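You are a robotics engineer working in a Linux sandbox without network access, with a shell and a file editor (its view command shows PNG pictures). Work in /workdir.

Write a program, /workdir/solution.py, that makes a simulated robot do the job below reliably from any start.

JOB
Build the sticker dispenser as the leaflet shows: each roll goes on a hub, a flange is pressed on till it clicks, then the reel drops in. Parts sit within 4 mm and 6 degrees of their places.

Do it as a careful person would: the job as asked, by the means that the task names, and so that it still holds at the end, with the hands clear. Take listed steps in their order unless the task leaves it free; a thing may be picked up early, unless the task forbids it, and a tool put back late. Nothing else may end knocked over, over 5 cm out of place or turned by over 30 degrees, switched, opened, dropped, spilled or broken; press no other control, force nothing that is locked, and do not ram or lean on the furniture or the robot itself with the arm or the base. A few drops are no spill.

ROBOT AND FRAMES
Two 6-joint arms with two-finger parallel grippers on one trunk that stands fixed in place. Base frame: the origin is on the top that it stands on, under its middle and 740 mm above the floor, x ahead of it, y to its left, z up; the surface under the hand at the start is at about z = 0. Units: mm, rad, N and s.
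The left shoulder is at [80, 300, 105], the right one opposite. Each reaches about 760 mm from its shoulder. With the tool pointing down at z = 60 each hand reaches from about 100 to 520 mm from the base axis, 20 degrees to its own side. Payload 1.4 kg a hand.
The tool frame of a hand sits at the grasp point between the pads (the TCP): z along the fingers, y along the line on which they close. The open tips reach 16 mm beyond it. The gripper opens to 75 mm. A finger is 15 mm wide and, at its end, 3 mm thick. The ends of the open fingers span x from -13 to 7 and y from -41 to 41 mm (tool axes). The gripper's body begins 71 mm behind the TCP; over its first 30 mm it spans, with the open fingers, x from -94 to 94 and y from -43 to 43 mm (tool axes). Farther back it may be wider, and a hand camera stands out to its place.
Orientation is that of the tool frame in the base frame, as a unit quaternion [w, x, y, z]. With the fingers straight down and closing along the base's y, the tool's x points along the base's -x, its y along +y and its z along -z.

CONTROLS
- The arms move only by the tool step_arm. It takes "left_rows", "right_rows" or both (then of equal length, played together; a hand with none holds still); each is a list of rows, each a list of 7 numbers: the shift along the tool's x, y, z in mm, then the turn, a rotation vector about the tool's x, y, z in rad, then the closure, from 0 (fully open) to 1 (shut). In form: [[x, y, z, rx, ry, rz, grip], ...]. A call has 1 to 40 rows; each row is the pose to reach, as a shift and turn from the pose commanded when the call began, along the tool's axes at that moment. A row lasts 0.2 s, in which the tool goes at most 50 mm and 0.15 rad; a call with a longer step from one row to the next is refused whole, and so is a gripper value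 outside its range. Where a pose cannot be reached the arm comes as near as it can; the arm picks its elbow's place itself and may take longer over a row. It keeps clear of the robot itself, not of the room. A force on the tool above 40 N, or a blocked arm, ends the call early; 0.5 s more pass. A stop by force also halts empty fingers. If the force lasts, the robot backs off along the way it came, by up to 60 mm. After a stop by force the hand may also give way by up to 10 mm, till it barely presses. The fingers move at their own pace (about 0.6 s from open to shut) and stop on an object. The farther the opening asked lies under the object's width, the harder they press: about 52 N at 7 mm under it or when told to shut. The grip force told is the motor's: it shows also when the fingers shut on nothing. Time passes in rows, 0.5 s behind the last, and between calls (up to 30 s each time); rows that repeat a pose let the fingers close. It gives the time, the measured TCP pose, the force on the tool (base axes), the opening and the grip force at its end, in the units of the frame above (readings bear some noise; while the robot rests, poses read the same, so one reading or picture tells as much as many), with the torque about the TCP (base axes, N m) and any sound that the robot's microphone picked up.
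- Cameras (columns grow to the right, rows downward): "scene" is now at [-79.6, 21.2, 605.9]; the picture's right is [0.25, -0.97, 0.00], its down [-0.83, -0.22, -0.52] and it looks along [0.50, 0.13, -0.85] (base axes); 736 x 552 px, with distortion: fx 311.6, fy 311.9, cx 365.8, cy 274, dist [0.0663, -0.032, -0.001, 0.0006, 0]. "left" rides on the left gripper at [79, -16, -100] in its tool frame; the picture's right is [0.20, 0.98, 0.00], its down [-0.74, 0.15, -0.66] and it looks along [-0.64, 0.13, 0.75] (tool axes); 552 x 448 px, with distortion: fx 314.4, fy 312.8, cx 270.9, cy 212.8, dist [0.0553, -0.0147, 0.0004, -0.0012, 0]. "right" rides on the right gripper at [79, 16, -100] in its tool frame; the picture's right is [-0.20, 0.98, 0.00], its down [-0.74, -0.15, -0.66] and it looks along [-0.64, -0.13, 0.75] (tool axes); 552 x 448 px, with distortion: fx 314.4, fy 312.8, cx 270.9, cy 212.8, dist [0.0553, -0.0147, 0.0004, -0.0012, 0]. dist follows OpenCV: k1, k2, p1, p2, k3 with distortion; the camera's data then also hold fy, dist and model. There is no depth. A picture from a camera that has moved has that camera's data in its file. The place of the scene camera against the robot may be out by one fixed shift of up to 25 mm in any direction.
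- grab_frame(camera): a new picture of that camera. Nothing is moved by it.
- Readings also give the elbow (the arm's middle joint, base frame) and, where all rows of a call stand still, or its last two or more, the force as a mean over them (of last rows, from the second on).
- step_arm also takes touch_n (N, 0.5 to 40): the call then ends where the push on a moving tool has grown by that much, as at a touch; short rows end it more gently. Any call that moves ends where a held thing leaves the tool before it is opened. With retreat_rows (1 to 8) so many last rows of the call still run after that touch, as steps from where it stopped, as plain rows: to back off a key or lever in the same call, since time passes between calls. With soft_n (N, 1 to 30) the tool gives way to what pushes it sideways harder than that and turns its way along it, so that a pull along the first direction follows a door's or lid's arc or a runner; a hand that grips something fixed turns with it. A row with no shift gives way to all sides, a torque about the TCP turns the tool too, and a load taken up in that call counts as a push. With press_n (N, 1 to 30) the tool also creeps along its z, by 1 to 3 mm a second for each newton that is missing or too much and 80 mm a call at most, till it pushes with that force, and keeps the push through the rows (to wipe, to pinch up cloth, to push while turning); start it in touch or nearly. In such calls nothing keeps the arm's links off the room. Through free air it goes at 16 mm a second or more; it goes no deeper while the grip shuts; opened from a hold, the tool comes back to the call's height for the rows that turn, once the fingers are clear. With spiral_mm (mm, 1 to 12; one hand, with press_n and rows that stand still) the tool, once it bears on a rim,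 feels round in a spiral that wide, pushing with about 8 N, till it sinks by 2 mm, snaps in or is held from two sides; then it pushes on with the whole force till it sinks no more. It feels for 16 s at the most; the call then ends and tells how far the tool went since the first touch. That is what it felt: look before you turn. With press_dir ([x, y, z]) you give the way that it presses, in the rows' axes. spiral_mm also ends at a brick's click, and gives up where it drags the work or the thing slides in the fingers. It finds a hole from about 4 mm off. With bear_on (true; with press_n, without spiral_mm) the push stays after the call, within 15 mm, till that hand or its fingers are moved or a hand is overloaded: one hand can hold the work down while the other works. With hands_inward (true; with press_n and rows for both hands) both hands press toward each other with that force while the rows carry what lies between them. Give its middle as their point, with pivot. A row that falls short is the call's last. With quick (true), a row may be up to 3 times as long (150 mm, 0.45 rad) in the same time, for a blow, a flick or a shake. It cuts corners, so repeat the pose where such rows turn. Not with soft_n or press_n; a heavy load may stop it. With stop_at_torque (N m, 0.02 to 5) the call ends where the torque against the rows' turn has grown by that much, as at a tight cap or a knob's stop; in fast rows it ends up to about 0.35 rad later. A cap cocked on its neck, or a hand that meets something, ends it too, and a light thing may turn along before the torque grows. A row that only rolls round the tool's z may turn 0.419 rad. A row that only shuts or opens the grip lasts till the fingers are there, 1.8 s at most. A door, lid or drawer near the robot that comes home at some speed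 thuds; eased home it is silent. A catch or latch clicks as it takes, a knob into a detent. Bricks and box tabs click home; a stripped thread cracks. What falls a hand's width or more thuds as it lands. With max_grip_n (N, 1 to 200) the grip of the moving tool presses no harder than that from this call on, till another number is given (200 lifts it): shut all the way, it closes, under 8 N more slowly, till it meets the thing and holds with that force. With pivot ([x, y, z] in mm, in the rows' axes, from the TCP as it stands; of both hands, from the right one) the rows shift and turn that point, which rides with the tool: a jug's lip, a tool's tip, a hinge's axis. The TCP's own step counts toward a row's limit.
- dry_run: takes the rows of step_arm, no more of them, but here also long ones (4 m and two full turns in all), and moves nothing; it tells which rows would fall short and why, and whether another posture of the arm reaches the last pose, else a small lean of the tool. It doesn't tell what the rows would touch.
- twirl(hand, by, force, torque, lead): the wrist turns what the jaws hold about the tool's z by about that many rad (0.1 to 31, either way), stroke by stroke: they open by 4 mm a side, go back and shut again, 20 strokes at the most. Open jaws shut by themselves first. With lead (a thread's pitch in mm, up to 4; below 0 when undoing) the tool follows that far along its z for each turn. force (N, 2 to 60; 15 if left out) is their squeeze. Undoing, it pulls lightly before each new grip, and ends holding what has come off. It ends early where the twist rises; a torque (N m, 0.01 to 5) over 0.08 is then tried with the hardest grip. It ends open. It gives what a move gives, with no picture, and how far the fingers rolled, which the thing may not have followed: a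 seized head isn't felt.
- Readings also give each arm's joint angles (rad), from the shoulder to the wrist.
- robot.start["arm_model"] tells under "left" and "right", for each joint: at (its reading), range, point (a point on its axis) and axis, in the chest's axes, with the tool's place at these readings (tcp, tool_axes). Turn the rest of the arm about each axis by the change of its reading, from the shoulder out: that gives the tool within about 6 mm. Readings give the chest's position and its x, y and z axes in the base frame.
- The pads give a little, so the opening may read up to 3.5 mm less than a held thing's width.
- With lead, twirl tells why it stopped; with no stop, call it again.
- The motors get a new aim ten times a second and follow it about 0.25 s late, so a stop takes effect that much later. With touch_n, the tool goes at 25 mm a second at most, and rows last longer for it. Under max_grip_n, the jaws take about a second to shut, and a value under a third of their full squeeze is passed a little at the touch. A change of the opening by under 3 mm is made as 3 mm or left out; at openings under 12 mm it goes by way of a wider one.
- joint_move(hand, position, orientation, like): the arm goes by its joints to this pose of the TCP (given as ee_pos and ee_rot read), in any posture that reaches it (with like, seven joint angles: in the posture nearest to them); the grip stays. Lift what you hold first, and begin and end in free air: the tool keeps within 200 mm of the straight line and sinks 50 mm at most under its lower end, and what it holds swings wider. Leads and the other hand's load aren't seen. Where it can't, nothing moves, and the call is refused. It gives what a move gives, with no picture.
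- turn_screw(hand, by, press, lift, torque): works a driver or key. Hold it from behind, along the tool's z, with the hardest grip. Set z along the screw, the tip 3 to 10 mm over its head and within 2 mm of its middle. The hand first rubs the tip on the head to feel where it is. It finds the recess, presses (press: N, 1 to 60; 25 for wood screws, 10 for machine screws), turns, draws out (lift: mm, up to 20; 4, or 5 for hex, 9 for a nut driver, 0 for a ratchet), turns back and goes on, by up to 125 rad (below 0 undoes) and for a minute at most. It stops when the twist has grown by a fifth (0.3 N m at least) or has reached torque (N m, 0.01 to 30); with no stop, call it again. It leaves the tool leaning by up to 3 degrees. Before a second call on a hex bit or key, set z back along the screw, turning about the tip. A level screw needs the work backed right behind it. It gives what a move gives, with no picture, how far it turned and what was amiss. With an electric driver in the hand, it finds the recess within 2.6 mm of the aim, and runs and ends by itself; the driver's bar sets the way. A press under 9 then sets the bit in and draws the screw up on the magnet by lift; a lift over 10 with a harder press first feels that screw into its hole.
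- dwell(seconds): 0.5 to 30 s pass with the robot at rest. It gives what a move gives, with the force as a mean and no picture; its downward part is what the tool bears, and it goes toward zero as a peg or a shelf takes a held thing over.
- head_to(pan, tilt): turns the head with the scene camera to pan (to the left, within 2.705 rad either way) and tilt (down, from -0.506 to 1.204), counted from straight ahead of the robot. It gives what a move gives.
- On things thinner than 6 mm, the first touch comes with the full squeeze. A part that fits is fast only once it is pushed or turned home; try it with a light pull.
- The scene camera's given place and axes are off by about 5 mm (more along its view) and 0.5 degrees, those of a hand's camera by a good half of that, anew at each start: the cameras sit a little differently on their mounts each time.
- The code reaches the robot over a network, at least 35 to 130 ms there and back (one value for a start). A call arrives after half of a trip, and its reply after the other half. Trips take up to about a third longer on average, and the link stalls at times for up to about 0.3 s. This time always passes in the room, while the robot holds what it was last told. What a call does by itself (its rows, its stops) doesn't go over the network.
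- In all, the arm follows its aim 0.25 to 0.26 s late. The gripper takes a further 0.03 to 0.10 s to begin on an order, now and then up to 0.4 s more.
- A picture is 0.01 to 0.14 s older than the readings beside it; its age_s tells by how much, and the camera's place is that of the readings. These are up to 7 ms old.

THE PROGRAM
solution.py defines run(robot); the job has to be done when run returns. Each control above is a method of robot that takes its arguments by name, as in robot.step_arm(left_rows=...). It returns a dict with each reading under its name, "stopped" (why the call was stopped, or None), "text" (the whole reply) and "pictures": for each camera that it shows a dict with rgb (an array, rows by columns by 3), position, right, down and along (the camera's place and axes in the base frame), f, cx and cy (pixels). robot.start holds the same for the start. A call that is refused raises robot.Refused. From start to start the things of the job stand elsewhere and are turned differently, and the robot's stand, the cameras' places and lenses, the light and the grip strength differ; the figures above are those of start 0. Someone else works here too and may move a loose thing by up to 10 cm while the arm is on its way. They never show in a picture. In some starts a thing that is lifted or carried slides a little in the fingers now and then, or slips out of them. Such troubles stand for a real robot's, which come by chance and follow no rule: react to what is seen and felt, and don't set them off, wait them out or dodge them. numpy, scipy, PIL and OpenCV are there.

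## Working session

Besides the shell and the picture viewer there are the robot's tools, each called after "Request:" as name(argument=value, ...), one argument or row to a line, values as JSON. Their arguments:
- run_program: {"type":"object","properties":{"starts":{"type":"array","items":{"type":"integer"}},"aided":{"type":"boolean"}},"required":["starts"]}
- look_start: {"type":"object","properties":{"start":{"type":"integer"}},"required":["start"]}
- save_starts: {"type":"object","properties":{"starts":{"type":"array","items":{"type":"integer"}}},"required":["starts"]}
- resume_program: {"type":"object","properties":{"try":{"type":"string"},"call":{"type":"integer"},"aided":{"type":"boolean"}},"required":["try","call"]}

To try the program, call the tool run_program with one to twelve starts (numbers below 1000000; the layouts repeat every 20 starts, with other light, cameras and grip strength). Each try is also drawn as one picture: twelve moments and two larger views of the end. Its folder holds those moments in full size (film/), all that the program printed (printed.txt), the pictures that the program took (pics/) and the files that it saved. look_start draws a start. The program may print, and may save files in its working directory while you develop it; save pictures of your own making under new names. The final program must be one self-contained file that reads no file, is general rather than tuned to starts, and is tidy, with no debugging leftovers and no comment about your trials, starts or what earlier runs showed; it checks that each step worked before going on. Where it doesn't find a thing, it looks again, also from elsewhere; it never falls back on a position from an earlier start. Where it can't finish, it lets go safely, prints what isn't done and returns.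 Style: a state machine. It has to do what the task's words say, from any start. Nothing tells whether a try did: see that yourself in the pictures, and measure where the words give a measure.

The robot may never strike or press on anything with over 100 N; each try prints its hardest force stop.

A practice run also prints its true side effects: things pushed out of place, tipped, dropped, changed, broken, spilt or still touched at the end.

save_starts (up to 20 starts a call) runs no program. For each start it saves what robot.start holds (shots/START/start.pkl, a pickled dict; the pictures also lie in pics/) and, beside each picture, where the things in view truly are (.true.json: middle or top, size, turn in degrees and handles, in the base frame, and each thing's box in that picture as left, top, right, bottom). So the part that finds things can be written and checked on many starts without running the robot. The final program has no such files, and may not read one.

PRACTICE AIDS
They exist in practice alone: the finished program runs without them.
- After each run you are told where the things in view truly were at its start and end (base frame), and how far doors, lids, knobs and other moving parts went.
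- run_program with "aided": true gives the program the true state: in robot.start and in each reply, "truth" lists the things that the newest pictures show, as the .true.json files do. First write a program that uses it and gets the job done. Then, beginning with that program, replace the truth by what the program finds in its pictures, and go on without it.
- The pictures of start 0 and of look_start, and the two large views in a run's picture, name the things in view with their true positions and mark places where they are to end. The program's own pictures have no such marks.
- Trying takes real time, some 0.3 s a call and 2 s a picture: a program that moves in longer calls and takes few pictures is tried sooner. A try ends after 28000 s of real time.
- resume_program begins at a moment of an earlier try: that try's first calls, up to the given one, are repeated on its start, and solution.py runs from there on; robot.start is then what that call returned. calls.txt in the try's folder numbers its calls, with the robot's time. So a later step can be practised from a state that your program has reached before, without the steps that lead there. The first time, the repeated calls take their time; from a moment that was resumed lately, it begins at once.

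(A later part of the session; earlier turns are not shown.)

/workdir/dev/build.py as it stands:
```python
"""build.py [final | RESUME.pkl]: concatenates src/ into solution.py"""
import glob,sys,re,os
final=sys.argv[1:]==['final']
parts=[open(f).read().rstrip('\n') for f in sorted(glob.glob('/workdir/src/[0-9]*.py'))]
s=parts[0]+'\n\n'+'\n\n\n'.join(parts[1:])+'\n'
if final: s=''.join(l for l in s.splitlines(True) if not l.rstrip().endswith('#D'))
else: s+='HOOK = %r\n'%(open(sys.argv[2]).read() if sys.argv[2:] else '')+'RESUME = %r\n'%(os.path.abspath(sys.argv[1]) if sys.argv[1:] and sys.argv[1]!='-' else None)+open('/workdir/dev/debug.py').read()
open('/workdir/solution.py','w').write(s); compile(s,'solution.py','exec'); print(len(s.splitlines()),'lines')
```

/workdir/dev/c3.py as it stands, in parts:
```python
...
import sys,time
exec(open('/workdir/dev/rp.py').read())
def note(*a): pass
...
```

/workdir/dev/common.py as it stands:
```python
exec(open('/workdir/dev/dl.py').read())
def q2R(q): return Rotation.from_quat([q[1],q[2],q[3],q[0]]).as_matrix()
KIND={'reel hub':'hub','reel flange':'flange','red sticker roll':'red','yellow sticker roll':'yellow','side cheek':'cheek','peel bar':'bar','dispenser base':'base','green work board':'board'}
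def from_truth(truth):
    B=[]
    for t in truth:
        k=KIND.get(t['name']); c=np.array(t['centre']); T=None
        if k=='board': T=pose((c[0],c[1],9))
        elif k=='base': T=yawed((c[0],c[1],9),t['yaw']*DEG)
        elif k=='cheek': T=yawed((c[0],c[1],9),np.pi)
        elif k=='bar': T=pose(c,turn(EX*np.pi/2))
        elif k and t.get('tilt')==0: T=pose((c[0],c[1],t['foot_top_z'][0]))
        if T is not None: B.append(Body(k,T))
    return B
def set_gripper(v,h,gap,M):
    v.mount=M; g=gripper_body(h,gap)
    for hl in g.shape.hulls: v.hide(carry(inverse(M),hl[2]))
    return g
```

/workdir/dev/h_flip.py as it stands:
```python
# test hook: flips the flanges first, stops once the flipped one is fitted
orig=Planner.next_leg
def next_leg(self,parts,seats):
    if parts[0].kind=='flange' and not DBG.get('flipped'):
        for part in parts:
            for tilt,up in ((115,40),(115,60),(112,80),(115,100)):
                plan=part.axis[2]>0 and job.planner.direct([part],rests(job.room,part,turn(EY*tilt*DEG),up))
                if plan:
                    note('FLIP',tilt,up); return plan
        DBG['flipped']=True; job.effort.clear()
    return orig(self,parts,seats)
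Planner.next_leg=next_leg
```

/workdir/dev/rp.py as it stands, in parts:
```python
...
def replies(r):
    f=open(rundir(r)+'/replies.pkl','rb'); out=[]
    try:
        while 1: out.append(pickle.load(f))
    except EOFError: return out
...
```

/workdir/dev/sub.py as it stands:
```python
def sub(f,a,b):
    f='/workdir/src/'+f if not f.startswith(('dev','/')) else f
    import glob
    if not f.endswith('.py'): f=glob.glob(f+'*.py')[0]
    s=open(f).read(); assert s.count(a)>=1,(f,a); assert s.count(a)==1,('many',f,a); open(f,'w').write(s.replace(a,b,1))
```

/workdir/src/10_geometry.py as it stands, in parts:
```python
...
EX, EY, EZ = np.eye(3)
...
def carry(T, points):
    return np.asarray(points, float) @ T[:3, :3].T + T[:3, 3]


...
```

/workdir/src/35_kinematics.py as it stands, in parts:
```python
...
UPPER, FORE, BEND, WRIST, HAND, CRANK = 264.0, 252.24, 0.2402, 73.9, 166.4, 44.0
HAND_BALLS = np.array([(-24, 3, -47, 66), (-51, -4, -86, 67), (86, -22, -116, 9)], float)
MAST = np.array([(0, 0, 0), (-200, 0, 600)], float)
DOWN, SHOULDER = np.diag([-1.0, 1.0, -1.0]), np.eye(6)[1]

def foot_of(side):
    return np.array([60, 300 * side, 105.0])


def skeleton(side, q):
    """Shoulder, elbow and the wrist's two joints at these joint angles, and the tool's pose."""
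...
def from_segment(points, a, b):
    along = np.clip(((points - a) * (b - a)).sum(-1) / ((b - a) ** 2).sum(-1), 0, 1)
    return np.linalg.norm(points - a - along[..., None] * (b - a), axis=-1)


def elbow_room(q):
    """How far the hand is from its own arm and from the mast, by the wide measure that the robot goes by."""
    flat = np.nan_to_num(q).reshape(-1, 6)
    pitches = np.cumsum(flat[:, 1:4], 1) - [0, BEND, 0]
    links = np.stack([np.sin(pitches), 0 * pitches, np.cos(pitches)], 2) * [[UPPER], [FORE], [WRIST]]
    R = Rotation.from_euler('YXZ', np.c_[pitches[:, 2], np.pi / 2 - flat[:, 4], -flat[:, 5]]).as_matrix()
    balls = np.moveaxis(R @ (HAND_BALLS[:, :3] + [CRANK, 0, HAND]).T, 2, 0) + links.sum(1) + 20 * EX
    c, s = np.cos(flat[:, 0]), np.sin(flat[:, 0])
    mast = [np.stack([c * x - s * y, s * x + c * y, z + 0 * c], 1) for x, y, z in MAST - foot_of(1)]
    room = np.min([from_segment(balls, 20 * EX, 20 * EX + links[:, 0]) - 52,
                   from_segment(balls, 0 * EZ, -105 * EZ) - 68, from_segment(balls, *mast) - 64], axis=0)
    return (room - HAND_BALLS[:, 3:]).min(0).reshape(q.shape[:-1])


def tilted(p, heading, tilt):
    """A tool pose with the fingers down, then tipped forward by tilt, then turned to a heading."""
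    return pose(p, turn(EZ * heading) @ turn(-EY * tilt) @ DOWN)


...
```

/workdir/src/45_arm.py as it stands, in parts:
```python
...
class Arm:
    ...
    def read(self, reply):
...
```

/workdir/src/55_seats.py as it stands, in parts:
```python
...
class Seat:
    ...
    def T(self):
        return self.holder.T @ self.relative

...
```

```bash
cd /workdir; grep -v "== \|travel" runs/037_start55/notes.txt | cut -c1-170 | head -90; cat src/45_arm.py
```

```text
[115 0s]   overview 1
[115 0s] FLIP 115 60
[115 0s] PLAN the flange on the yellow roll | flange [ 197.7 -185.8   15.4] left lean -42 cost 21.26 to [ 225.4 -186.8   96.6] board
[118 228s]   look 2 l [ 1.1  3.4 -0.8] [ 0.4 -0.4  0.1] hf
[118 228s] take miss 36.0 [ 3.5 -4.3  5.5] [-0.8  0.3  0.8]
[120 229s]   look 3 l [-1.9  0.2 -0.9] [ 0.2 -0.1 -0.1] f
[120 229s] take miss 22 [ 1.   1.2 -0.1] [ 0.  -0.1  0.1]
[125 235s] at grasp [-0.3  1.1 -0.9]
[126 236s] gap 18.1 20 53.1
[128 238s]   look 4 l [ 1.1  0.8 -1. ] [ 0.2 -0.3  0.1] f
[129 246s] REPLY step_arm None left hand out of reach, approached as far as the arm can: row 32 (row 32: the arm would meet the other arm; short by 3.0 mm and 0.052 rad)
[131 246s]   look 5 l [ 2.2 -0.1 -0.7] [-0.1 -0.  -0.3] fh
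[131 246s] bring [-0.1  0.1  0.2] [ 0.   0.1 -0. ]
[132 249s] REPLY step_arm None left hand out of reach, approached as far as the arm can: row 6 (row 6: the arm would meet the other arm; short by 5.0 mm and 0.035 rad)
[133 249s]   look 6 l [-0.2  0.  -0.7] [ 0.  -0.1 -0.3] fh
[134 250s] REPLY step_arm None left hand out of reach, approached as far as the arm can: row 3 (row 3: the arm would meet the robot's body; short by 4.0 mm and 0.017 rad)
[134 250s] TROUBLE the left hand does not get to its place
[137 256s]   look 7 l [ 0.2 -0.1 -0.8] [-0.1 -0.1 -0.3] fh
[140 259s]   look 8 l [ 0.1 -0.1 -0.2] [ 0.1 -0.2 -0.2] fh
[140 259s] bring [-0.  0.  0.] [ 0.  0. -0.]
[141 260s] REPLY step_arm None left hand out of reach, approached as far as the arm can: row 1 (row 1: the arm would meet the other arm; short by 7.0 mm and 0.017 rad)
[142 260s]   look 9 l [-0.  -0.  -0.1] [-0.  -0.  -0.1] fh
[143 261s] REPLY step_arm None left hand out of reach, approached as far as the arm can: row 1 (row 1: the arm would meet the other arm; short by 8.0 mm and 0.0 rad)
[143 261s] TROUBLE the left hand does not get to its place
[145 264s]   look 10 l [ 0.1 -0.2  0.3] [-0.1 -0.1 -0.1] fh
[146 265s] REPLY step_arm None left hand out of reach, approached as far as the arm can: row 1 (row 1: the arm would meet the other arm; short by 5.0 mm and 0.017 rad)
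[148 266s]   look 11 l [ 0.1 -0.1 -0. ] [-0.  -0.1 -0.1] fh
[148 266s] bring [ 0. -0. -0.] [ 0.  0. -0.]
[149 267s] REPLY step_arm None left hand out of reach, approached as far as the arm can: row 1 (row 1: the arm would meet the other arm; short by 8.0 mm and 0.017 rad)
[150 267s]   look 12 l [-0.   0.1 -0. ] [-0. -0. -0.] fh
[151 268s] REPLY step_arm None left hand out of reach, approached as far as the arm can: row 1 (row 1: the arm would meet the other arm; short by 8.0 mm and 0.0 rad)
[151 268s] TROUBLE the left hand does not get to its place
[153 272s]   look 13 l [ 0.  -0.1 -0. ] [-0.  -0.  -0.1] fh
[157 283s]   look 14 l [ 0.7 -0.7  1.3] [-0.3 -0.5  0.2] fr
[157 283s] bring [-0.2 -0.1  0.1] [-0.   0.2  0. ]
[159 285s]   look 15 l [ 0.1 -1.7 -0.1] [-0.1 -0.1 -0.1] fr
[160 285s]   look 16 l [-0.  -0.1  0. ] [0. 0. 0.] fr
[160 285s] align [ 0.9  1.1 -1.7] -> [ 0.9  1.2 -1.7] [ 0.1  0.  -0. ]
[162 287s]   look 17 l [ 0.6  0.6 -0.2] [-0.1  0.   0. ] fr
[162 287s] entered 0 -0.1 of 0.0 [-1.6  0.6  2.1] spot [-0.4 -0.2  0. ] off [ 1.3  0.6 -0. ]
[165 291s]   look 18 l [-0.2 -0.6  0. ] [-0.3 -0.2  0. ] rf flange*[ 0.5  0.9 -0.1]
[165 291s] left flange True False [481.7   0.2] true [ 29.5 314.9   5.5] err [-2.7  0.6 -0.7]
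[166 291s]   overview 19
[166 291s] FLIP 115 60
[166 291s] PLAN the flange on the yellow roll | flange [236.  370.8  15. ] left lean -42 cost 23.94 to [ 225.4 -186.8   96.6] board
[168 296s]   look 20 l [ 1.5 -0.5  0.1] [-0.2 -0.5  0.2] hrff
[168 296s] take miss 36.0 [1.  3.3 2.6] [ 1.  -0.4 -0.2]
[170 298s]   look 21 l [ 0.6 -0.   0.3] [-0.1 -0.3  0.2] hrff
[170 298s] take miss 22 [0.3 0.5 1.2] [ 0.2 -0.1 -0.1]
[172 301s] at grasp [-0.4 -0.8 -1.1]
[173 302s] gap 18.1 20 53.4
[175 305s]   look 22 l [ 1.  -0.8  0.3] [-0.2 -0.3  0.2] fhrf
[178 318s]   look 23 l [ 0.7  0.4 -1. ] [ 0.2 -0.3 -0.4] fh
[178 318s] bring [ 0.1 -0.  -0.1] [ 0.   0.2 -0. ]
[179 320s] REPLY step_arm None left hand out of reach, approached as far as the arm can: row 2 (row 2: the arm would meet the other arm; short by 4.0 mm and 0.0 rad)
[180 320s]   look 24 l [-0.6 -0.4  0. ] [-0.1 -0.1 -0.2] fh
[181 321s] REPLY step_arm None left hand out of reach, approached as far as the arm can: row 1 (row 1: the arm would meet the other arm; short by 9.0 mm and 0.0 rad)
[181 321s] TROUBLE the left hand does not get to its place
[183 324s]   look 25 l [-0.1  0.  -0.1] [-0. -0. -0.] fh
[184 325s] REPLY step_arm None left hand out of reach, approached as far as the arm can: row 1 (row 1: the arm would meet the other arm; short by 7.0 mm and 0.017 rad)
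[186 326s]   look 26 l [-0.1 -0.   0. ] [ 0.1 -0.1 -0.1] fh
[186 326s] bring [ 0. -0. -0.] [ 0.  0. -0.]
[187 327s] REPLY step_arm None left hand out of reach, approached as far as the arm can: row 1 (row 1: the arm would meet the other arm; short by 4.0 mm and 0.0 rad)
[188 327s]   look 27 l [-0.7 -0.5  0.4] [-0.1 -0.  -0.1] fh
[189 328s] REPLY step_arm None left hand out of reach, approached as far as the arm can: row 1 (row 1: the arm would meet the other arm; short by 9.0 mm and 0.0 rad)
[189 328s] TROUBLE the left hand does not get to its place
[191 332s]   look 28 l [-0.1  0.  -0. ] [-0. -0. -0.] fh
[192 333s] REPLY step_arm None left hand out of reach, approached as far as the arm can: row 1 (row 1: the arm would meet the other arm; short by 6.0 mm and 0.017 rad)
[194 334s]   look 29 l [-0.1 -0.  -0.2] [ 0.1 -0.1 -0.1] fh
[194 334s] bring [-0.  0.  0.] [ 0.  0. -0.]
[195 334s] REPLY step_arm None left hand out of reach, approached as far as the arm can: row 1 (row 1: the arm would meet the other arm; short by 7.0 mm and 0.017 rad)
[196 334s]   look 30 l [-0.  -0.  -0.1] [ 0. -0. -0.] fh
[197 336s] REPLY step_arm None left hand out of reach, approached as far as the arm can: row 1 (row 1: the arm would meet the other arm; short by 9.0 mm and 0.0 rad)
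[197 336s] TROUBLE the left hand does not get to its place
[199 339s]   look 31 l [ 0.  -0.  -0.1] [ 0. -0. -0.] fh
[203 351s]   look 32 l [ 0.6  1.8 -0.6] [ 0.3 -0.4  0.2] fh hub[-0.2 -0.7  0. ]
[203 351s] bring [ 0.1 -0.1 -0. ] [0.2 0.1 0. ]
[205 353s]   look 33 l [-0.2  0.8  0.2] [ 0.1 -0.2  0.2] fh
[206 353s]   look 34 l [-0.  0.  0.] [ 0. -0.  0.] fh
[206 353s] align [ 0.8 -0.9 -2.2] -> [ 0.9 -1.  -2.2] [-0.3 -0.1  0. ]
[208 356s]   look 35 l [-0.6 -0.2 -0.1] [ 0.  -0.1 -0. ] fh
[208 356s] entered 0 0.1 of 0.0 [ 0.8 -3.5  3.3] spot [-0.2  0.3  0. ] off [-0.2 -0.2  0. ]
[211 360s]   look 36 l [ 1.6  1.  -0.1] [ 0.1 -0.3  0.3] bhf flange*[-0.1 -1.1 -0.2]
[211 360s] left flange True False [100.2   0.4] true [-133.1 -113.2    5.5] err [ 1.1  0.3 -0.3]
[212 360s]   overview 37
[212 360s] FLIP 115 60
[212 360s] PLAN the flange on the yellow roll | flange [352.6 386.2  14.8] left lean -42 cost 25.8 to [ 225.4 -186.8   96.6] board
[214 367s]   look 38 l [ 0.1 -0.4  0.3] [-0.3 -0.3  0.1] rf
[214 367s] take miss 36.0 [5.4 1.6 3. ] [ 0.8 -0.9  0.3]
[216 369s]   look 39 l [ 0.5 -0.4  0.5] [-0.1 -0.4 -0. ] rf
# ---------------------------------------------------------------- the arms

class Trouble(Exception):
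    """A step did not work. The state machine looks at the room again and goes on from there."""


class Arm:
    """One arm: its readings, what the pictures have taught about its errors, and its moves.

    error holds six joint offsets, a shift of the whole arm, a shift of the camera on the tool,
    and a twist that stands for play and flex and fades as the arm moves on.
    """

    FLEETING = np.r_[0.6, 0.6, 0.6, np.full(3, 0.2 * DEG)] ** 2
    LAG = np.array([0.25, 0.42, 0.45, 0.38, 0.25, 0.25]) * DEG
    STIFFNESS = np.array([80, 90, 90, 15, 12, 12]) * 1e3

    def __init__(self, robot, name):
        self.robot, self.name, self.side = robot, name, SIDE[name]
        self.error, self.cov, self.q, self.heard = np.zeros(18), np.zeros((18, 18)), None, set()
        self.read(robot.start)
        self.aim, self.anchored, self.sag, self.closure = self.q, False, np.zeros(6), 0.0
        self.load, self.grasp, self.width, self.mishaps = None, None, 0.0, Counter()
        self.given = inverse(skeleton(self.side, self.q)[1]) @ View(robot.start['pictures'][name]).T
        self.mount, self.mounts = self.given, []
        # The joints' offsets turn the hand by degrees, but in the middle of its range shift it little.
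        usual = joint_angles(self.side, tilted((390, 300 * self.side, 90), 0, 0))
        mix = np.eye(18)
        mix[6:9, :6] = -self.sensitivity(usual, np.eye(4))[:3, :6]
        sizes = np.r_[np.array([1, 1, 1.2, 2.6, 2.2, 2.8]) * DEG, 10, 10, 5, 3.5, 2, 4, np.sqrt(self.FLEETING)]
        self.cov = mix @ np.diag(sizes ** 2) @ mix.T

    def read(self, reply):
        q = np.array(reply[self.name + '_joint angles'])[[0, 1, 3, 4, 5, 6]]
        if self.q is not None and abs(q - self.q).max() > 0.002:
            keep = np.r_[np.ones(12), np.full(6, 0.9 * np.exp(-abs(q - self.q).max() / 0.2))]
            self.error *= keep
            self.cov = self.cov * np.outer(keep, keep) + np.diag((1 - keep ** 2) * np.r_[np.zeros(12), self.FLEETING])
        self.q, self.gap, self.reply = q, reply[self.name + '_finger_gap'], reply
        self.force = np.array(reply[self.name + '_force'])
        self.heard.update(sound for sound in ('snap', 'click', 'pop') if sound in reply.get('text', ''))

    @property
    def clicked(self):
        return bool(self.heard & {'snap', 'click'})

    def carrier(self, q, error):
        """The pose that a tool would have on which the camera sat as given."""
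        T = skeleton(self.side, q + error[:6])[1] @ pose(error[9:12])
        return nudged(T, error[12:] + np.r_[error[6:9], 0, 0, 0], T[:3, 3])

    def sensitivity(self, q, mount):
        """The twist of a thing on the tool for each error."""
        T = self.carrier(q, self.error) @ mount
        return np.array([twist_to(T, self.carrier(q, self.error + 1e-4 * e) @ mount, T[:3, 3]) for e in np.eye(18)]).T * 1e4

    def pose_at(self, q):
        return self.carrier(q, self.error) @ self.given @ inverse(self.mount)

    @property
    def T(self):
        """Where the tool truly is."""
        return self.pose_at(self.q)

    def joints(self, T):
        """The readings at which the tool is truly at T (any number of poses)."""
        T = T @ self.mount @ inverse(self.given)
        T[..., :3, :3] = turn(-self.error[15:]) @ T[..., :3, :3]
        T[..., :3, 3] -= self.error[6:9] + self.error[12:15] + T[..., :3, :3] @ self.error[9:12]
        return joint_angles(self.side, T) - self.error[:6]

    def picture(self):
        """A picture from this hand, placed by the readings."""
        view = View(self.robot.grab_frame(camera=self.name)['pictures'][self.name])
        gripper = gripper_body(self.name, self.gap)
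        if self.gap > 70 and len(self.mounts) < 9:
            self.find_fingers(view, gripper)
        H = self.sensitivity(self.q, self.given)
        view.T, view.mount, view.cov = self.T @ self.mount, self.mount, H @ self.cov @ H.T
        for _, _, corners in gripper.shape.hulls:
            view.hide(carry(inverse(self.mount), corners))
        view.load = [gripper] + [self.load] * bool(self.load)
        return view

    def find_fingers(self, view, gripper):
        """Learns from the fingers' edges how the camera sits on the tool."""
        view.mount, gripper.cov = self.given, spread((3.5, 2, 4), 0.3)
        match = fit(view, gripper, [], reach=(5, 3, 2))
        if match.edges > 0.35:
            self.mounts.append(twist_to(np.eye(4), match.T, gripper.centre))
            self.mount = inverse(nudged(np.eye(4), np.median(self.mounts, 0), gripper.centre)) @ self.given

    def learn(self, before, view, cov):
        """Takes in that the camera was found at view.T, with this covariance, rather than at before."""
        gain = self.cov @ self.sensitivity(self.q, self.given).T @ np.linalg.inv(view.cov)
        self.error += gain @ twist_to(before, view.T, before[:3, 3])
        self.cov = self.cov - gain @ (view.cov - cov) @ gain.T
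        self.cov = (self.cov + self.cov.T) / 2 + np.diag(np.r_[np.full(6, 0.01 * DEG), np.full(12, 0.0)] ** 2)

    # -------- moves

    def anchor(self):
        """Gives the arm a command in absolute terms, from which later rows are counted."""
        q = np.clip(self.q, LOW + 0.02, HIGH - 0.02)
        T = skeleton(self.side, q)[1]
        try:
            self.read(self.robot.joint_move(hand=self.name, position=T[:3, 3].tolist(), like=np.insert(q, 2, 0).tolist(),
                                            orientation=np.roll(Rotation.from_matrix(T[:3, :3]).as_quat(), 1).tolist()))
            self.anchored = True
        except self.robot.Refused:
            self.anchored = False
        self.aim = q

    def play(self, path, **options):
        """Commands joint angles, a row for each. Returns why the arm was stopped, or None."""
        for k in range(0, len(path), 40):
            back = inverse(skeleton(self.side, self.aim)[1])
            steps = [back @ skeleton(self.side, q)[1] for q in path[k:k + 40]]
            rows = [[*T[:3, 3].tolist(), *turn_vector(T[:3, :3]).tolist(), self.closure] for T in steps]
            self.read(self.robot.step_arm(**{self.name + '_rows': rows}, **options))
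            self.aim = path[k:k + 40][-1]
            if self.reply['stopped'] or 'out of reach' in self.reply['text']:
                self.aim, self.anchored, self.sag = self.q, False, np.zeros(6)
            if self.reply['stopped']:
                return self.reply['stopped']
        return None

    def drive(self, corners, pace=30.0):
        """Goes through joint angles in rows of pace mm, leading each joint by its friction's lag."""
        path, last, moved = [], self.aim, corners[0] - self.q
        lead = self.LAG * (np.tanh(moved / (0.12 * DEG)) + np.tanh(moved / (1.5 * DEG))) / 2
        self.sag = self.sag * np.exp(-abs(corners[-1] - self.q).max() / 0.5)
        for before, q in zip(corners[:1] + corners, corners):
            lead = np.clip(lead + 0.6 * (q - before), -self.LAG, self.LAG)
            path += self.rows(last, q + lead + self.sag, pace)
            last = path[-1]
        return self.play(path)

    def rows(self, start, end, pace):
        return list(np.clip(np.linspace(start, end, 2 + int(span(self.side, start, end) / pace))[1:], LOW + 0.003, HIGH - 0.003))

    def line(self, goal, start=None):
        """Joint angles along the straight way of the tool to a pose."""
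        start = self.T if start is None else start
        twist = twist_to(start, goal, start[:3, 3])
        count = 1 + int(np.linalg.norm(twist[:3]) / 6 + np.linalg.norm(twist[3:]) / 0.06)
        path = self.joints(np.array([nudged(start, twist * (k + 1) / count, start[:3, 3]) for k in range(count)]))
        if slack(path).min() < -0.03:
            raise Trouble('a move is out of reach')
        return list(path)

    def glide(self, goal, pace=10.0):
        return self.drive(self.line(goal), pace)

    def push(self, goal, point, force):
        """Aims so far beyond a pose that a point on the tool pushes there with a force."""
        q = self.joints(goal)
        give = self.sensitivity(q, pose(point))[:3, :6].T @ force / self.STIFFNESS
        return self.play(self.rows(self.aim, q + give + self.sag, 4))

    def lean_against(self, goal, gain):
        """Learns from what is left of the way to a pose how far the joints sag."""
        self.sag = np.clip(self.sag + gain * np.nan_to_num(self.joints(goal) - self.q), -1.5 * DEG, 1.5 * DEG)

    def miss(self, goal, point):
        """The shift of a point on the tool (given in its frame) and the turn that are left to a pose."""
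        return twist_to(self.T, goal, carry(self.T, point))

    def settle(self, goal, point, within=1.0, tries=4):
        """Corrects by the readings till a point on the tool is where it belongs."""
        for _ in range(tries):
            if np.linalg.norm(self.miss(goal, point) * [1, 1, 0.8, 30, 30, 30]) < within:
                return
            if self.glide(goal) or np.linalg.norm(self.miss(goal, point)[:3]) > 9:
                raise Trouble('the %s hand does not get to its place' % self.name)
            self.lean_against(goal, 0.3)

    def lower_load(self):
        """Goes straight down, as far as the arm reaches, till the load touches something."""
        drop = self.load.twin(self.T @ self.load.T).lowest() + 5
        path = self.joints(np.array([shifted(self.T, -EZ * down) for down in np.arange(0, max(drop, 1), 5)]))
        self.play(self.rows(self.aim, self.q, 10) + [q for q in path if slack(q) > 0], touch_n=12)

    def forget_load(self):
        """Returns the load, with its pose given in the room again."""
        part, self.load = self.load, None
        part.move(self.T @ part.T)
        for body in part.group:
            body.held = False
        part.cov, part.inspected = spread(1.5, 2), False
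        return part

    def set_gap(self, gap, **options):
        self.closure = float(np.clip(1 - gap / OPEN, 0, 1))
        return self.play([self.aim] * 2, **options)


def span(side, a, b):
    """The length of the way between two sets of joint angles; turns count by what a row allows."""
    poses = [skeleton(side, a + (b - a) * f)[1] for f in np.linspace(0, 1, 2 + int(abs(b - a).max() / 0.25))]
    steps = np.array([twist_to(A, B, A[:3, 3]) for A, B in zip(poses, poses[1:])])
    return max(np.linalg.norm(steps[:, :3], axis=1).max(), 310 * np.linalg.norm(steps[:, 3:], axis=1).max()) * len(steps)
```

```bash
cd /workdir; python3 - <<'E'
exec(open('/workdir/dev/rp.py').read())
R=replies('037_start55')
for k,(n,kw,r) in enumerate(R):
    if 'out of reach' in r.get('text','') and k<40:
        q=np.array(r['left_joint angles'])[[0,1,3,4,5,6]]; P,T=skeleton(1,q); q2=np.array(r['right_joint angles'])[[0,1,3,4,5,6]]
        print(k,q.round(2),P.round().tolist(),T[:3,3],T[:3,2],T[:3,0],elbow_room(q))
print(skeleton(-1,q2)[0].round().tolist())
E
grep -l "would meet" runs/03[0-4]*/notes.txt runs/02*/notes.txt | wc -l; grep -h "would meet" runs/03[0-4]*/notes.txt runs/02*/notes.txt | sed 's/.*would meet//; s/;.*//' | sort | uniq -c
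```

```text
14 [ 1.6  0.7  1.4  0.4  2.7 -1.8] [[60.0, 280.0, 105.0], [62.0, 108.0, 305.0], [64.0, -131.0, 223.0], [64.0, -174.0, 163.0]] [ 232.  -201.5  136.6] [ 0.9 -0.3 -0.4] [0.4 0.4 0.8] 123.65787500399713
17 [ 1.6  0.8  1.4  0.4  2.7 -1.8] [[60.0, 280.0, 105.0], [59.0, 99.0, 297.0], [59.0, -136.0, 204.0], [58.0, -176.0, 142.0]] [ 227.1 -202.6  120.5] [ 0.9 -0.2 -0.4] [0.4 0.3 0.9] 116.43733750409496
19 [ 1.6  0.8  1.5  0.3  2.7 -1.9] [[60.0, 280.0, 105.0], [57.0, 97.0, 295.0], [54.0, -132.0, 189.0], [53.0, -174.0, 128.0]] [ 221.9 -204.   110.6] [ 0.9 -0.2 -0.3] [0.4 0.2 0.9] 110.69894166333711
26 [ 1.6  0.8  1.4  0.4  2.8 -1.9] [[60.0, 280.0, 105.0], [56.0, 97.0, 296.0], [50.0, -138.0, 206.0], [49.0, -178.0, 144.0]] [ 219.3 -204.4  135.7] [ 0.9 -0.2 -0.3] [0.3 0.2 0.9] 113.96116779996973
28 [ 1.6  0.8  1.4  0.4  2.8 -1.9] [[60.0, 280.0, 105.0], [55.0, 97.0, 295.0], [50.0, -139.0, 205.0], [49.0, -178.0, 143.0]] [ 219.3 -204.3  135. ] [ 0.9 -0.2 -0.3] [0.3 0.2 0.9] 113.79106795060417
31 [ 1.6  0.8  1.4  0.4  2.8 -1.9] [[60.0, 280.0, 105.0], [55.0, 97.0, 295.0], [49.0, -139.0, 205.0], [48.0, -178.0, 143.0]] [ 218.3 -204.6  135.1] [ 0.9 -0.2 -0.3] [0.3 0.2 0.9] 113.39317109519902
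34 [ 1.6  0.8  1.4  0.4  2.8 -1.9] [[60.0, 280.0, 105.0], [55.0, 97.0, 295.0], [50.0, -139.0, 205.0], [49.0, -178.0, 143.0]] [ 219.3 -204.5  134.8] [ 0.9 -0.2 -0.3] [0.3 0.2 0.9] 113.87003859460575
36 [ 1.6  0.8  1.4  0.4  2.8 -1.9] [[60.0, 280.0, 105.0], [55.0, 97.0, 295.0], [50.0, -139.0, 205.0], [49.0, -178.0, 143.0]] [ 219.3 -204.3  135.1] [ 0.9 -0.2 -0.3] [0.3 0.2 0.9] 113.87320416852438
[[64.0, -320.0, 105.0], [54.0, -274.0, 365.0], [103.0, -499.0, 469.0], [110.0, -534.0, 404.0]]
0
```

```bash
cd /workdir; python3 - <<'E'
exec(open('/workdir/dev/sub.py').read())
sub('35',"MAST = np.array([(0, 0, 0), (-200, 0, 600)], float)\n","MAST, OTHER_ARM = np.array([(0, 0, 0), (-200, 0, 600)], float), np.array([(60, -300, 0), (54, -274, 365)], float)\n")
s=open('src/35_kinematics.py').read(); i=s.index('def elbow_room'); j=s.index('def tilted')
s=s[:i]+'''def elbow_room(q):
    """How far the hand is from its own arm, the mast and the other arm, by the wide measure that the robot goes by."""
    flat = np.nan_to_num(q).reshape(-1, 6)
    pitches = np.cumsum(flat[:, 1:4], 1) - [0, BEND, 0]
    links = np.stack([np.sin(pitches), 0 * pitches, np.cos(pitches)], 2) * [[UPPER], [FORE], [WRIST]]
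    R = Rotation.from_euler('YXZ', np.c_[pitches[:, 2], np.pi / 2 - flat[:, 4], -flat[:, 5]]).as_matrix()
    wrist = links.sum(1) + 20 * EX
    balls = np.moveaxis(R @ (HAND_BALLS[:, :3] + [CRANK, 0, HAND]).T, 2, 0) + wrist
    c, s = np.cos(flat[:, 0]), np.sin(flat[:, 0])
    mast, other = ([np.stack([c * x - s * y, s * x + c * y, z + 0 * c], 1) for x, y, z in ends - foot_of(1)]
                   for ends in (MAST, OTHER_ARM))
    room = np.min([from_segment(balls, 20 * EX, 20 * EX + links[:, 0]) - 52, from_segment(balls, 0 * EZ, -105 * EZ) - 68,
                   from_segment(balls, *mast) - 64, from_segment(balls, *other) - 68], axis=0) - HAND_BALLS[:, 3:]
    wrist_room = np.minimum(from_segment(wrist, *mast), from_segment(wrist, *other)) - 140
    return np.minimum(room.min(0), wrist_room).reshape(q.shape[:-1])


'''+s[j:]
open('src/35_kinematics.py','w').write(s)
E
python3 dev/build.py; python3 - <<'E'
exec(open('/workdir/dev/rp.py').read())
lo=[]
for r in glob.glob('/workdir/runs/03[24]*'):
    for k,(n,kw,x) in enumerate(replies(r)):
        for a in ('left','right'):
            if a+'_joint angles' in x:
                q=np.array(x[a+'_joint angles'])[[0,1,3,4,5,6]]; w=skeleton(1,q)[0][3]
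                lo.append((min(from_segment(w,*MAST),from_segment(w,*OTHER_ARM)),float(elbow_room(q)),r[14:],k))
print(sorted(lo)[:3]); print(sorted(lo,key=lambda e:e[1])[:2])
E
python3 dev/build.py runs/034_start55/state/job_decide0114.pkl dev/h_flip.py
```

```text
2646 lines
[(np.float64(115.9706070690615), -24.029392930938528, '034_start51', 237), (np.float64(123.38504054165602), -16.614959458343947, '032_start58', 267), (np.float64(127.27649090720885), -12.723509092791204, '032_start58', 266)]
[(np.float64(115.9706070690615), -24.029392930938528, '034_start51', 237), (np.float64(135.38619528607722), -21.094026901386016, '034_start47', 217)]
2646 lines
```

Request:
resume_program(
  try="034_start55",
  call=114,
  aided=true,
)

```text
start 55: the program ran to its end; ended at 721 s after 304 calls; force stops 0; side effects: none; picture: runs/038_start55/film.png
truly, at the start (base frame, mm): dispenser base middle [347.0, 50.0, 52.0], turned 3.0 degrees; side cheek middle [390.0, 280.0, 49.0], turned 180.0 degrees; reel hub middle [330.0, 236.0, 53.0], turned -139.0 degrees; yellow sticker roll middle [361.0, -285.0, 26.0], turned 104.0 degrees; side cheek middle [390.0, -120.0, 49.0], turned 180.0 degrees; reel hub middle [285.0, -105.0, 55.0], turned 90.0 degrees; red sticker roll middle [307.0, 452.0, 21.0], turned 8.0 degrees; peel bar middle [204.0, 80.0, 23.0], turned -90.0 degrees; reel flange middle [244.0, 352.0, 15.0], turned 90.0 degrees; reel flange middle [198.0, -204.0, 15.0], turned 45.0 degrees; yellow t-shirt middle [279.0, -478.0, 32.0], its own corners (two of the hem, then the upper outer ends) [[275.0, -399.0, 1.0], [283.0, -471.0, 1.0], [181.0, -527.0, 1.0], [356.0, -423.0, 1.0]], the middle of its top edge [257.0, -562.0, 5.0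], 20% lying open; green work board middle [305.0, 80.0, 12.0], turned -90.0 degrees; sticker dispenser leaflet middle [576.0, 71.0, 133.0], turned -91.0 degrees; duster middle [232.0, 645.0, 20.0], its own corners [[291.0, 668.0, 1.0], [351.0, 613.0, 24.0], [156.0, 598.0, 1.0], [232.0, 745.0, 1.0]], 23% lying open
truly, at the end (base frame, mm): dispenser base middle [347.0, 50.0, 52.0], turned 3.0 degrees; side cheek middle [260.0, 44.0, 55.0], turned 3.0 degrees; reel hub middle [392.0, 72.0, 74.0], turned -86.0 degrees; yellow sticker roll middle [300.0, 65.0, 73.0], turned -86.0 degrees; side cheek middle [434.0, 55.0, 55.0], turned 3.0 degrees; reel hub middle [299.0, 64.0, 74.0], turned 94.0 degrees; red sticker roll middle [392.0, 72.0, 73.0], turned -86.0 degrees; peel bar middle [349.0, 20.0, 49.0], turned -177.0 degrees; reel flange middle [420.0, 73.0, 74.0], turned 94.0 degrees; reel flange middle [272.0, 63.0, 74.0], turned 94.0 degrees; yellow t-shirt middle [279.0, -479.0, 31.0], its own corners (two of the hem, then the upper outer ends) [[275.0, -399.0, 2.0], [282.0, -472.0, 1.0], [181.0, -527.0, 1.0], [356.0, -423.0, 1.0]], the middle of its top edge [257.0, -562.0, 5.0], 20% lying open
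The dispenser is built.
calls 418 t 720.6 real 717/808
```

```bash
cd /workdir; grep "FLIP\|PLAN\|TROUBLE\|REPLY\|left flange\|gap\|NEW\|LOST\|MOVED" runs/038_start55/notes.txt | cut -c1-170 | head -60
```

```text
[115 0s] FLIP 115 60
[115 0s] PLAN the flange on the yellow roll | flange [ 197.7 -185.8   15.4] right lean -42 cost 25.31 to [ 325.  -179.8   96.6] board
[121 224s] gap 18.8 20 53.0
[134 247s] left flange True False [141.1 179.1] true [ -31.1 -268.7    5.5] err [ 1.9 -1.9  2.1]
[135 247s] FLIP 115 60
[135 247s] PLAN the flange on the yellow roll | flange [236.  370.8  15. ] left lean -42 cost 22.52 to [250.8 379.8  96.6] board
[144 267s] gap 18.1 20 53.1
[161 300s] left flange True False [480.4 179.8] true [-94.2 323.4   5.5] err [-3.4 -0.8 -1. ]
[162 300s] PLAN the flange on the yellow roll | flange [ 330.6 -198.6   12.1] right lean 138 cost 20.59 to [ 325.  -190.9   76.3] board
[170 323s] gap 55.9 58 25.8
[182 342s] left flange True False [155.1   0. ] true [ -31.  -285.8    5.5] err [ 4.2 -0.5 -0.7]
[183 342s] PLAN the flange on the yellow roll | flange [ 331.  -217.    14.9] right lean -6 cost 7.38 to [283.1 -86.1  77. ] hub
[190 356s] gap 18.2 20 53.2
[208 377s] REPLY step_arm None heard: snap
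[212 382s] left flange False False true [ -70.1 -152.5   73.5] err [ 1.5 -0.9 -0.6]
[213 382s] PLAN the yellow reel | hub [283.5 -86.   55. ] right lean 50 cost 9.17 to [339.3  87.9  73.6] base
[218 394s] gap 52.6 54 21.0
[242 431s] PLAN the hub for the red roll | hub [323.7 256.   53.1] left lean -12 cost 3.86 to [278.3 284.1  11. ] board
[248 447s] gap 22.6 24 53.3
[267 466s] PLAN the red roll | red [298.1 472.   20.9] left lean -12 cost 4.55 to [277.8 284.2  33. ] hub
[272 478s] gap 53.0 54 21.4
[288 500s] PLAN the flange on the red roll | flange [228.3 386.4  14.7] left lean 138 cost 17.1 to [312.9 388.7  76.3] board
[293 518s] gap 56.8 58 20.8
[306 541s] left flange True False [137.3   0. ] true [-25.6 333.8   5.5] err [-3.5 -0.4 -0.5]
[307 541s] PLAN the flange on the red roll | flange [296.3 401.8  15. ] left lean -6 cost 7.56 to [278.  283.9  77. ] hub
[313 555s] gap 18.6 20 53.2
[328 572s] REPLY step_arm None heard: snap
[332 578s] left flange False False true [-50.7 218.   73.5] err [-2.  -0.4 -0.5]
[333 578s] PLAN the red reel | hub [278.3 283.9  55. ] left lean 50 cost 16.91 to [354.5 232.4  12. ] board
[338 591s] gap 52.8 54 20.7
[352 606s] PLAN the red reel | hub [351.9 207.1  46.2] left lean -90 cost 7.71 to [344.9  88.2  73.6] base
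[362 626s] gap 53.0 54 25.5
[387 658s] PLAN the bar | bar [199.8  98.2  23.1] right lean 75 cost 10.17 to [345.6  40.1  48.3] base
[396 682s] gap 10.6 11 52.8
```

```bash
cd /workdir; python3 - <<'E'
exec(open('/workdir/dev/rp.py').read())
lo=[]
for r in glob.glob('/workdir/runs/03[24]*')+glob.glob('/workdir/runs/02*'):
    if not os.path.exists(r+'/replies.pkl'): continue
    for k,(n,kw,x) in enumerate(replies(r)):
        for a in ('left','right'):
            if a+'_joint angles' in x:
                q=np.array(x[a+'_joint angles'])[[0,1,3,4,5,6]]; w=skeleton(1,q)[0][3]
                lo.append((round(float(from_segment(w,*MAST))),round(float(from_segment(w,*OTHER_ARM))),round(float(elbow_room(q))),r[14:],k,w.round().tolist(),'reach' in x['text']))
def few(key):
    seen=set()
    for e in sorted(lo,key=key):
        if e[3] not in seen: seen.add(e[3]); print(e)
        if len(seen)>3: break
    print()
few(lambda e:e[0]); few(lambda e:e[1]); few(lambda e:e[2])
E
```

```text
(130, 360, -10, '034_start72', 90, [57.0, 73.0, 170.0], False)
(197, 190, 32, '032_start41', 308, [79.0, -89.0, 318.0], False)
(198, 411, 44, '034_start61', 157, [100.0, 123.0, 192.0], False)
(200, 172, 32, '024_start30', 29, [112.0, -125.0, 156.0], False)

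(281, 111, -29, '026_start28', 283, [141.0, -217.0, 141.0], False)
(273, 112, -28, '026_start31', 235, [137.0, -211.0, 134.0], False)
(283, 116, -24, '034_start51', 237, [146.0, -214.0, 147.0], False)
(288, 123, -17, '032_start58', 267, [155.0, -214.0, 145.0], False)

(281, 111, -29, '026_start28', 283, [141.0, -217.0, 141.0], False)
(273, 112, -28, '026_start31', 235, [137.0, -211.0, 134.0], False)
(283, 116, -24, '034_start51', 237, [146.0, -214.0, 147.0], False)
(279, 136, -21, '034_start47', 216, [150.0, -187.0, 203.0], False)
```

```bash
cd /workdir; python3 - <<'E'
exec(open('/workdir/dev/rp.py').read())
lo=[]
M=np.array([1,-1,1.])
for r in glob.glob('/workdir/runs/03[247]*')+glob.glob('/workdir/runs/02*'):
    if not os.path.exists(r+'/replies.pkl'): continue
    for k,(n,kw,x) in enumerate(replies(r)):
        for a,b in (('left','right'),('right','left')):
            if a+'_joint angles' in x:
                q=np.array(x[a+'_joint angles'])[[0,1,3,4,5,6]]; P,T=skeleton(1,q)
                if P[3][1]>-80: continue
                O=skeleton(-1,np.array(x[b+'_joint angles'])[[0,1,3,4,5,6]])[0]
                B=carry(T,HAND_BALLS[:,:3]); f=foot_of(-1)
                d=[(from_segment(B,f*[1,1,0],f)-HAND_BALLS[:,3]).min(),(from_segment(B,O[0],O[1])-HAND_BALLS[:,3]).min(),from_segment(P[2:],f*[1,1,0],f).min(),from_segment(P[2:],O[0],O[1]).min()]
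                lo.append((np.round(d).tolist(),r[14:],k,P[3].round().tolist(),T[:3,3].round().tolist(),'reach' in x['text']))
for i in range(4):
    seen=set()
    for e in sorted(lo,key=lambda e:e[0][i]):
        if e[1] not in seen: seen.add(e[1]); print(e)
        if len(seen)>3: break
    print()
E
```

```text
([54.0, 59.0, 174.0, 145.0], '034_start47', 216, [150.0, -187.0, 203.0], [157.0, -205.0, 32.0], False)
([57.0, 70.0, 128.0, 134.0], '037_start55', 31, [48.0, -178.0, 143.0], [218.0, -205.0, 135.0], True)
([63.0, 75.0, 177.0, 147.0], '032_start41', 313, [82.0, -154.0, 202.0], [87.0, -135.0, 31.0], False)
([97.0, 107.0, 121.0, 126.0], '026_start31', 235, [137.0, -211.0, 134.0], [297.0, -213.0, 70.0], False)

([61.0, 58.0, 188.0, 143.0], '034_start47', 221, [150.0, -187.0, 224.0], [156.0, -203.0, 53.0], False)
([57.0, 68.0, 131.0, 134.0], '037_start55', 62, [47.0, -177.0, 149.0], [216.0, -206.0, 140.0], False)
([67.0, 70.0, 189.0, 142.0], '032_start41', 319, [84.0, -156.0, 225.0], [88.0, -137.0, 54.0], False)
([118.0, 98.0, 270.0, 188.0], '032_start52', 327, [125.0, -112.0, 287.0], [176.0, -167.0, 132.0], False)

([97.0, 107.0, 121.0, 126.0], '026_start31', 235, [137.0, -211.0, 134.0], [297.0, -213.0, 70.0], False)
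([100.0, 109.0, 121.0, 125.0], '026_start28', 277, [141.0, -216.0, 136.0], [302.0, -211.0, 75.0], False)
([59.0, 74.0, 128.0, 140.0], '037_start55', 19, [53.0, -174.0, 128.0], [222.0, -204.0, 111.0], True)
([101.0, 109.0, 128.0, 128.0], '034_start51', 237, [146.0, -214.0, 147.0], [301.0, -214.0, 72.0], False)

([100.0, 108.0, 121.0, 123.0], '026_start28', 283, [141.0, -217.0, 141.0], [303.0, -210.0, 82.0], False)
([97.0, 107.0, 121.0, 126.0], '026_start31', 235, [137.0, -211.0, 134.0], [297.0, -213.0, 70.0], False)
([101.0, 109.0, 128.0, 128.0], '034_start51', 237, [146.0, -214.0, 147.0], [301.0, -214.0, 72.0], False)
([58.0, 71.0, 128.0, 133.0], '037_start55', 26, [49.0, -178.0, 144.0], [219.0, -204.0, 136.0], True)
```

```bash
cd /workdir; python3 - <<'E'
exec(open('/workdir/dev/sub.py').read())
sub('35',"""    wrist = links.sum(1) + 20 * EX
    balls = np.moveaxis(R @ (HAND_BALLS[:, :3] + [CRANK, 0, HAND]).T, 2, 0) + wrist
""","""    balls = np.moveaxis(R @ (HAND_BALLS[:, :3] + [CRANK, 0, HAND]).T, 2, 0) + links.sum(1) + 20 * EX
""")
sub('35',"""from_segment(balls, *other) - 68], axis=0) - HAND_BALLS[:, 3:]
    wrist_room = np.minimum(from_segment(wrist, *mast), from_segment(wrist, *other)) - 140
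    return np.minimum(room.min(0), wrist_room).reshape(q.shape[:-1])
""","""from_segment(balls, *other) - 56], axis=0)
    return (room - HAND_BALLS[:, 3:]).min(0).reshape(q.shape[:-1])
""")
E
python3 dev/build.py; cat src/60_eyes.py; cat dev/ok.py
```

```text
2644 lines
# ---------------------------------------------------------------- keeping track of things

def lock(view, bodies, others):
    """Sets a camera's pose by bodies whose places are known."""
    home, best = view.T, (0.0, view.T)
    for T in candidates(view, view, bodies, others):
        view.T = T
        outline, _ = refine(view, bodies, {view: home}, others, reach=(6, 3), noise=2.5)
        best = max(best, ((outline.support() - 0.25).sum(), view.T), key=lambda entry: entry[0])
    view.T = best[1]
    return best[0] > 0


def widened(body, mm, degrees):
    twin = body.twin()
    twin.cov, twin.snug = body.cov + body.leeway(mm, degrees), False
    return twin


class Eyes:
    """Keeps the model of the room and the arms' errors in step with the pictures."""

    def __init__(self, robot, room, arms):
        self.robot, self.room, self.arms = robot, room, arms
        self.scene_shift, self.scene_turn = np.zeros(3), np.eye(4)

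    def overview(self, picture=None):
        """Takes in a picture of the scene camera."""
        room, view = self.room, View(picture or self.robot.grab_frame(camera='scene')['pictures']['scene'])
        given, view.T = view.T, shifted(view.T @ self.scene_turn, self.scene_shift)
        hide_robot(view, [(arm.side, arm.q) for arm in self.arms])
        if room.board:
            view.cov = spread(2, 0.25)
            lock(view, [room.board] + [body for body in room.placed if body.inspected], room.bodies)
        else:
            room.find_board(view)
        if room.board:
            self.scene_shift = view.centre - given[:3, 3]
            self.scene_turn = pose(R=given[:3, :3].T @ view.T[:3, :3])
            if not room.leaflet:
                room.find_leaflet(view)
            for body in list(room.placed):
                self.glance(view, body)
            room.take_stock(view)
            room.note_clutter(view)

    def glance(self, view, body):
        """Checks from afar that a part is still where it was."""
        others = [other for other in self.room.bodies if other is not body]
        now = Match(view, body, others)
        if now.seen > 0.5 and not (body.snug and now.good):
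            match = fit(view, widened(body, 2, 2), others, [body.T], reach=(4, 3))
            if not match.good:
                self.relocate(view, body, match)
            elif np.linalg.norm(match.body.centre - body.centre) > 8:
                self.room.put(body, match)
                body.inspected = False

    def relocate(self, view, body, poor):
        """Looks around for a part that a picture does not bear out."""
        match = self.room.search(view, body, body.centre)
        if match and match.score > poor.score:
            self.room.put(body, match)
            body.inspected = False
        elif poor.colour < 0.35 and poor.seen > 0.55 or poor.edges < 0.12 and poor.colour < 0.6 and poor.seen > 0.5:
            self.room.lose(body)

    def look(self, arm):
        """Takes in a picture of a hand's camera. Returns the parts that it bears out."""
        room, view = self.room, arm.picture()
        hide_robot(view, [(other.side, other.q) for other in self.arms if other is not arm])
        expected = view.T
        lock(view, [room.board] + [body for body in room.placed if body.inspected or body.kind == 'base'],
             room.bodies + view.load)
        seen = [arm.load] if arm.load and self.check_load(view, arm.load) else []
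        seen += [body for body in list(room.placed) if self.check(view, body)]
        room.take_stock(view)
        for body in members(seen):
            body.cov = body.cov + body.leeway(0.15, 0.15)
            if body.kind == 'hub':
                room.centre_up(body)
        free = {view: expected, **{body: body.T for body in members(seen)}}
        _, covs = refine(view, [room.board] + seen, free, room.bodies + view.load, reach=(3, 2))
        arm.learn(expected, view, covs.pop(view))
        for body, cov in covs.items():
            body.cov = cov
        return seen

    def check(self, view, body):
        """Brings a part's pose up to date. Says whether it can be used to set the camera."""
        room = self.room
        others = [other for other in room.bodies if other is not body] + view.load
        if not (view.relative(body)[2, 3] > 0 and view.inside(view.project(body.centre), -250)):
            return False
        now = Match(view, body, others)
        near = np.linalg.norm(body.centre - view.centre) < 400
        if now.seen < 0.3 or not near:
            return body.inspected and near and now.seen > 0.08 and now.edges > 0.3
        if body.inspected and now.good and (body.snug or now.edges > 0.55):
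            return True
        match = self.refit(view, body, others, thorough=now.seen > 0.5 and body.kind != 'base')
        if body.inspected and now.good and match.score < now.score + 0.15 * abs(now.score):
            return True
        if not match.good:
            self.relocate(view, body, match)
            return False
        if match.seen < 0.55 and (body.snug or not body.inspected):
            return False
        room.put(body, match)
        body.cov, body.inspected = match.cov + body.leeway(0.7, 0.3), True
        return True

    def refit(self, view, body, others, thorough):
        """The best match for a part about where it was; if thorough, also lying otherwise or in a holder."""
        snug = thorough and self.room.in_holder(view, body, body.centre)
        if snug and body.kind == 'bar':
            return snug
        matches = [fit(view, widened(body, 3, 3), others)]
        if body.kind == 'bar':
            matches = [self.room.laid_down(view, matches[0].body, others)]
        if thorough and not body.inspected:
            matches.append(self.room.recognise(view, body, others, body.centre))
        free = max(matches, key=lambda match: match.score)
        return snug if snug and snug.score > free.score - 0.25 * abs(free.score) else free

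    def check_load(self, view, load):
        """Follows a part that may have slid in the fingers; of the bar too little is seen for that."""
        if load.kind == 'bar':
            return False
        others = self.room.bodies + view.load[:1]
        now = Match(view, load, others)
        if now.good and now.edges > 0.55:
            load.cov = load.cov + load.leeway(0.3, 0.5)
            return True
        match = fit(view, widened(load, 5, 8), others)
        if match.score > now.score + 0.1 * abs(now.score):
            load.move(match.T)
            load.cov, now = match.cov + load.leeway(0.3, 0.5), match
        return now.good
"""ok.py RUNPREFIX: judges the true end state from the last truth, and lists troubles"""
import sys
exec(open('/workdir/dev/rp.py').read())
for r in sorted(glob.glob('/workdir/runs/%s*'%sys.argv[1])):
    t=open(r+'/notes.txt').read().splitlines()
    print(r[14:],'entered>0:',sum(' entered ' in l and ' entered 0' not in l for l in t),'plans',sum('PLAN' in l for l in t),'grips',sum('] gap' in l for l in t),
      'LOST',sum('LOST' in l for l in t),'search',sum('== search' in l for l in t),'snap',[l.split()[3] for l in t if 'press' in l and ']' in l and l.split()[2]=='press' and any(k.startswith(l.split()[0]) and 'snap' in k for k in t)],[l.split()[0][1:]+' '+l.split('TROUBLE')[1][:40] for l in t if 'TROUBLE' in l], [l[:12]+l.split('heard')[1][:20] for l in t if 'heard' in l and 'snap' not in l])
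```

```bash
cd /workdir; ls runs/038_start55 runs/038_start55/film; head -c 600 runs/038_start55/calls.txt; tail -3 runs/038_start55/calls.txt | cut -c1-200
```

```text
runs/038_start55:
calls.txt
film
film.png
notes.txt
pics
printed.txt
replies.pkl
solution.py
state

runs/038_start55/film:
00_213s.png
01_239s.png
02_279s.png
03_318s.png
04_361s.png
05_406s.png
06_432s.png
07_495s.png
08_542s.png
09_607s.png
10_694s.png
11_721s.png
1 6.5 s step_arm
2 8.3 s step_arm
3 11.1 s step_arm
4 11.9 s joint_move
5 14.8 s step_arm
6 15.6 s joint_move
7 15.7 s grab_frame
8 20.1 s step_arm
9 20.2 s grab_frame
10 25.9 s step_arm
11 26.0 s grab_frame
12 31.3 s step_arm
13 35.4 s step_arm
14 35.5 s grab_frame
15 38.5 s step_arm
16 38.5 s grab_frame
17 39.2 s grab_frame
18 45.2 s step_arm
19 48.5 s step_arm
20 48.6 s grab_frame
21 50.7 s step_arm
22 51.9 s step_arm
23 53.1 s step_arm
24 54.9 s step_arm
25 55.0 s grab_frame
26 64.5 s step_arm
27 65.3 s step_arm
28 65.4 s grab_frame
29 67.6 s step_arm
30 67.7 s grab_frame
31 68.4 s grab_fr416 712.7 s grab_frame
417 714.6 s grab_frame
418 720.6 s step_arm
```

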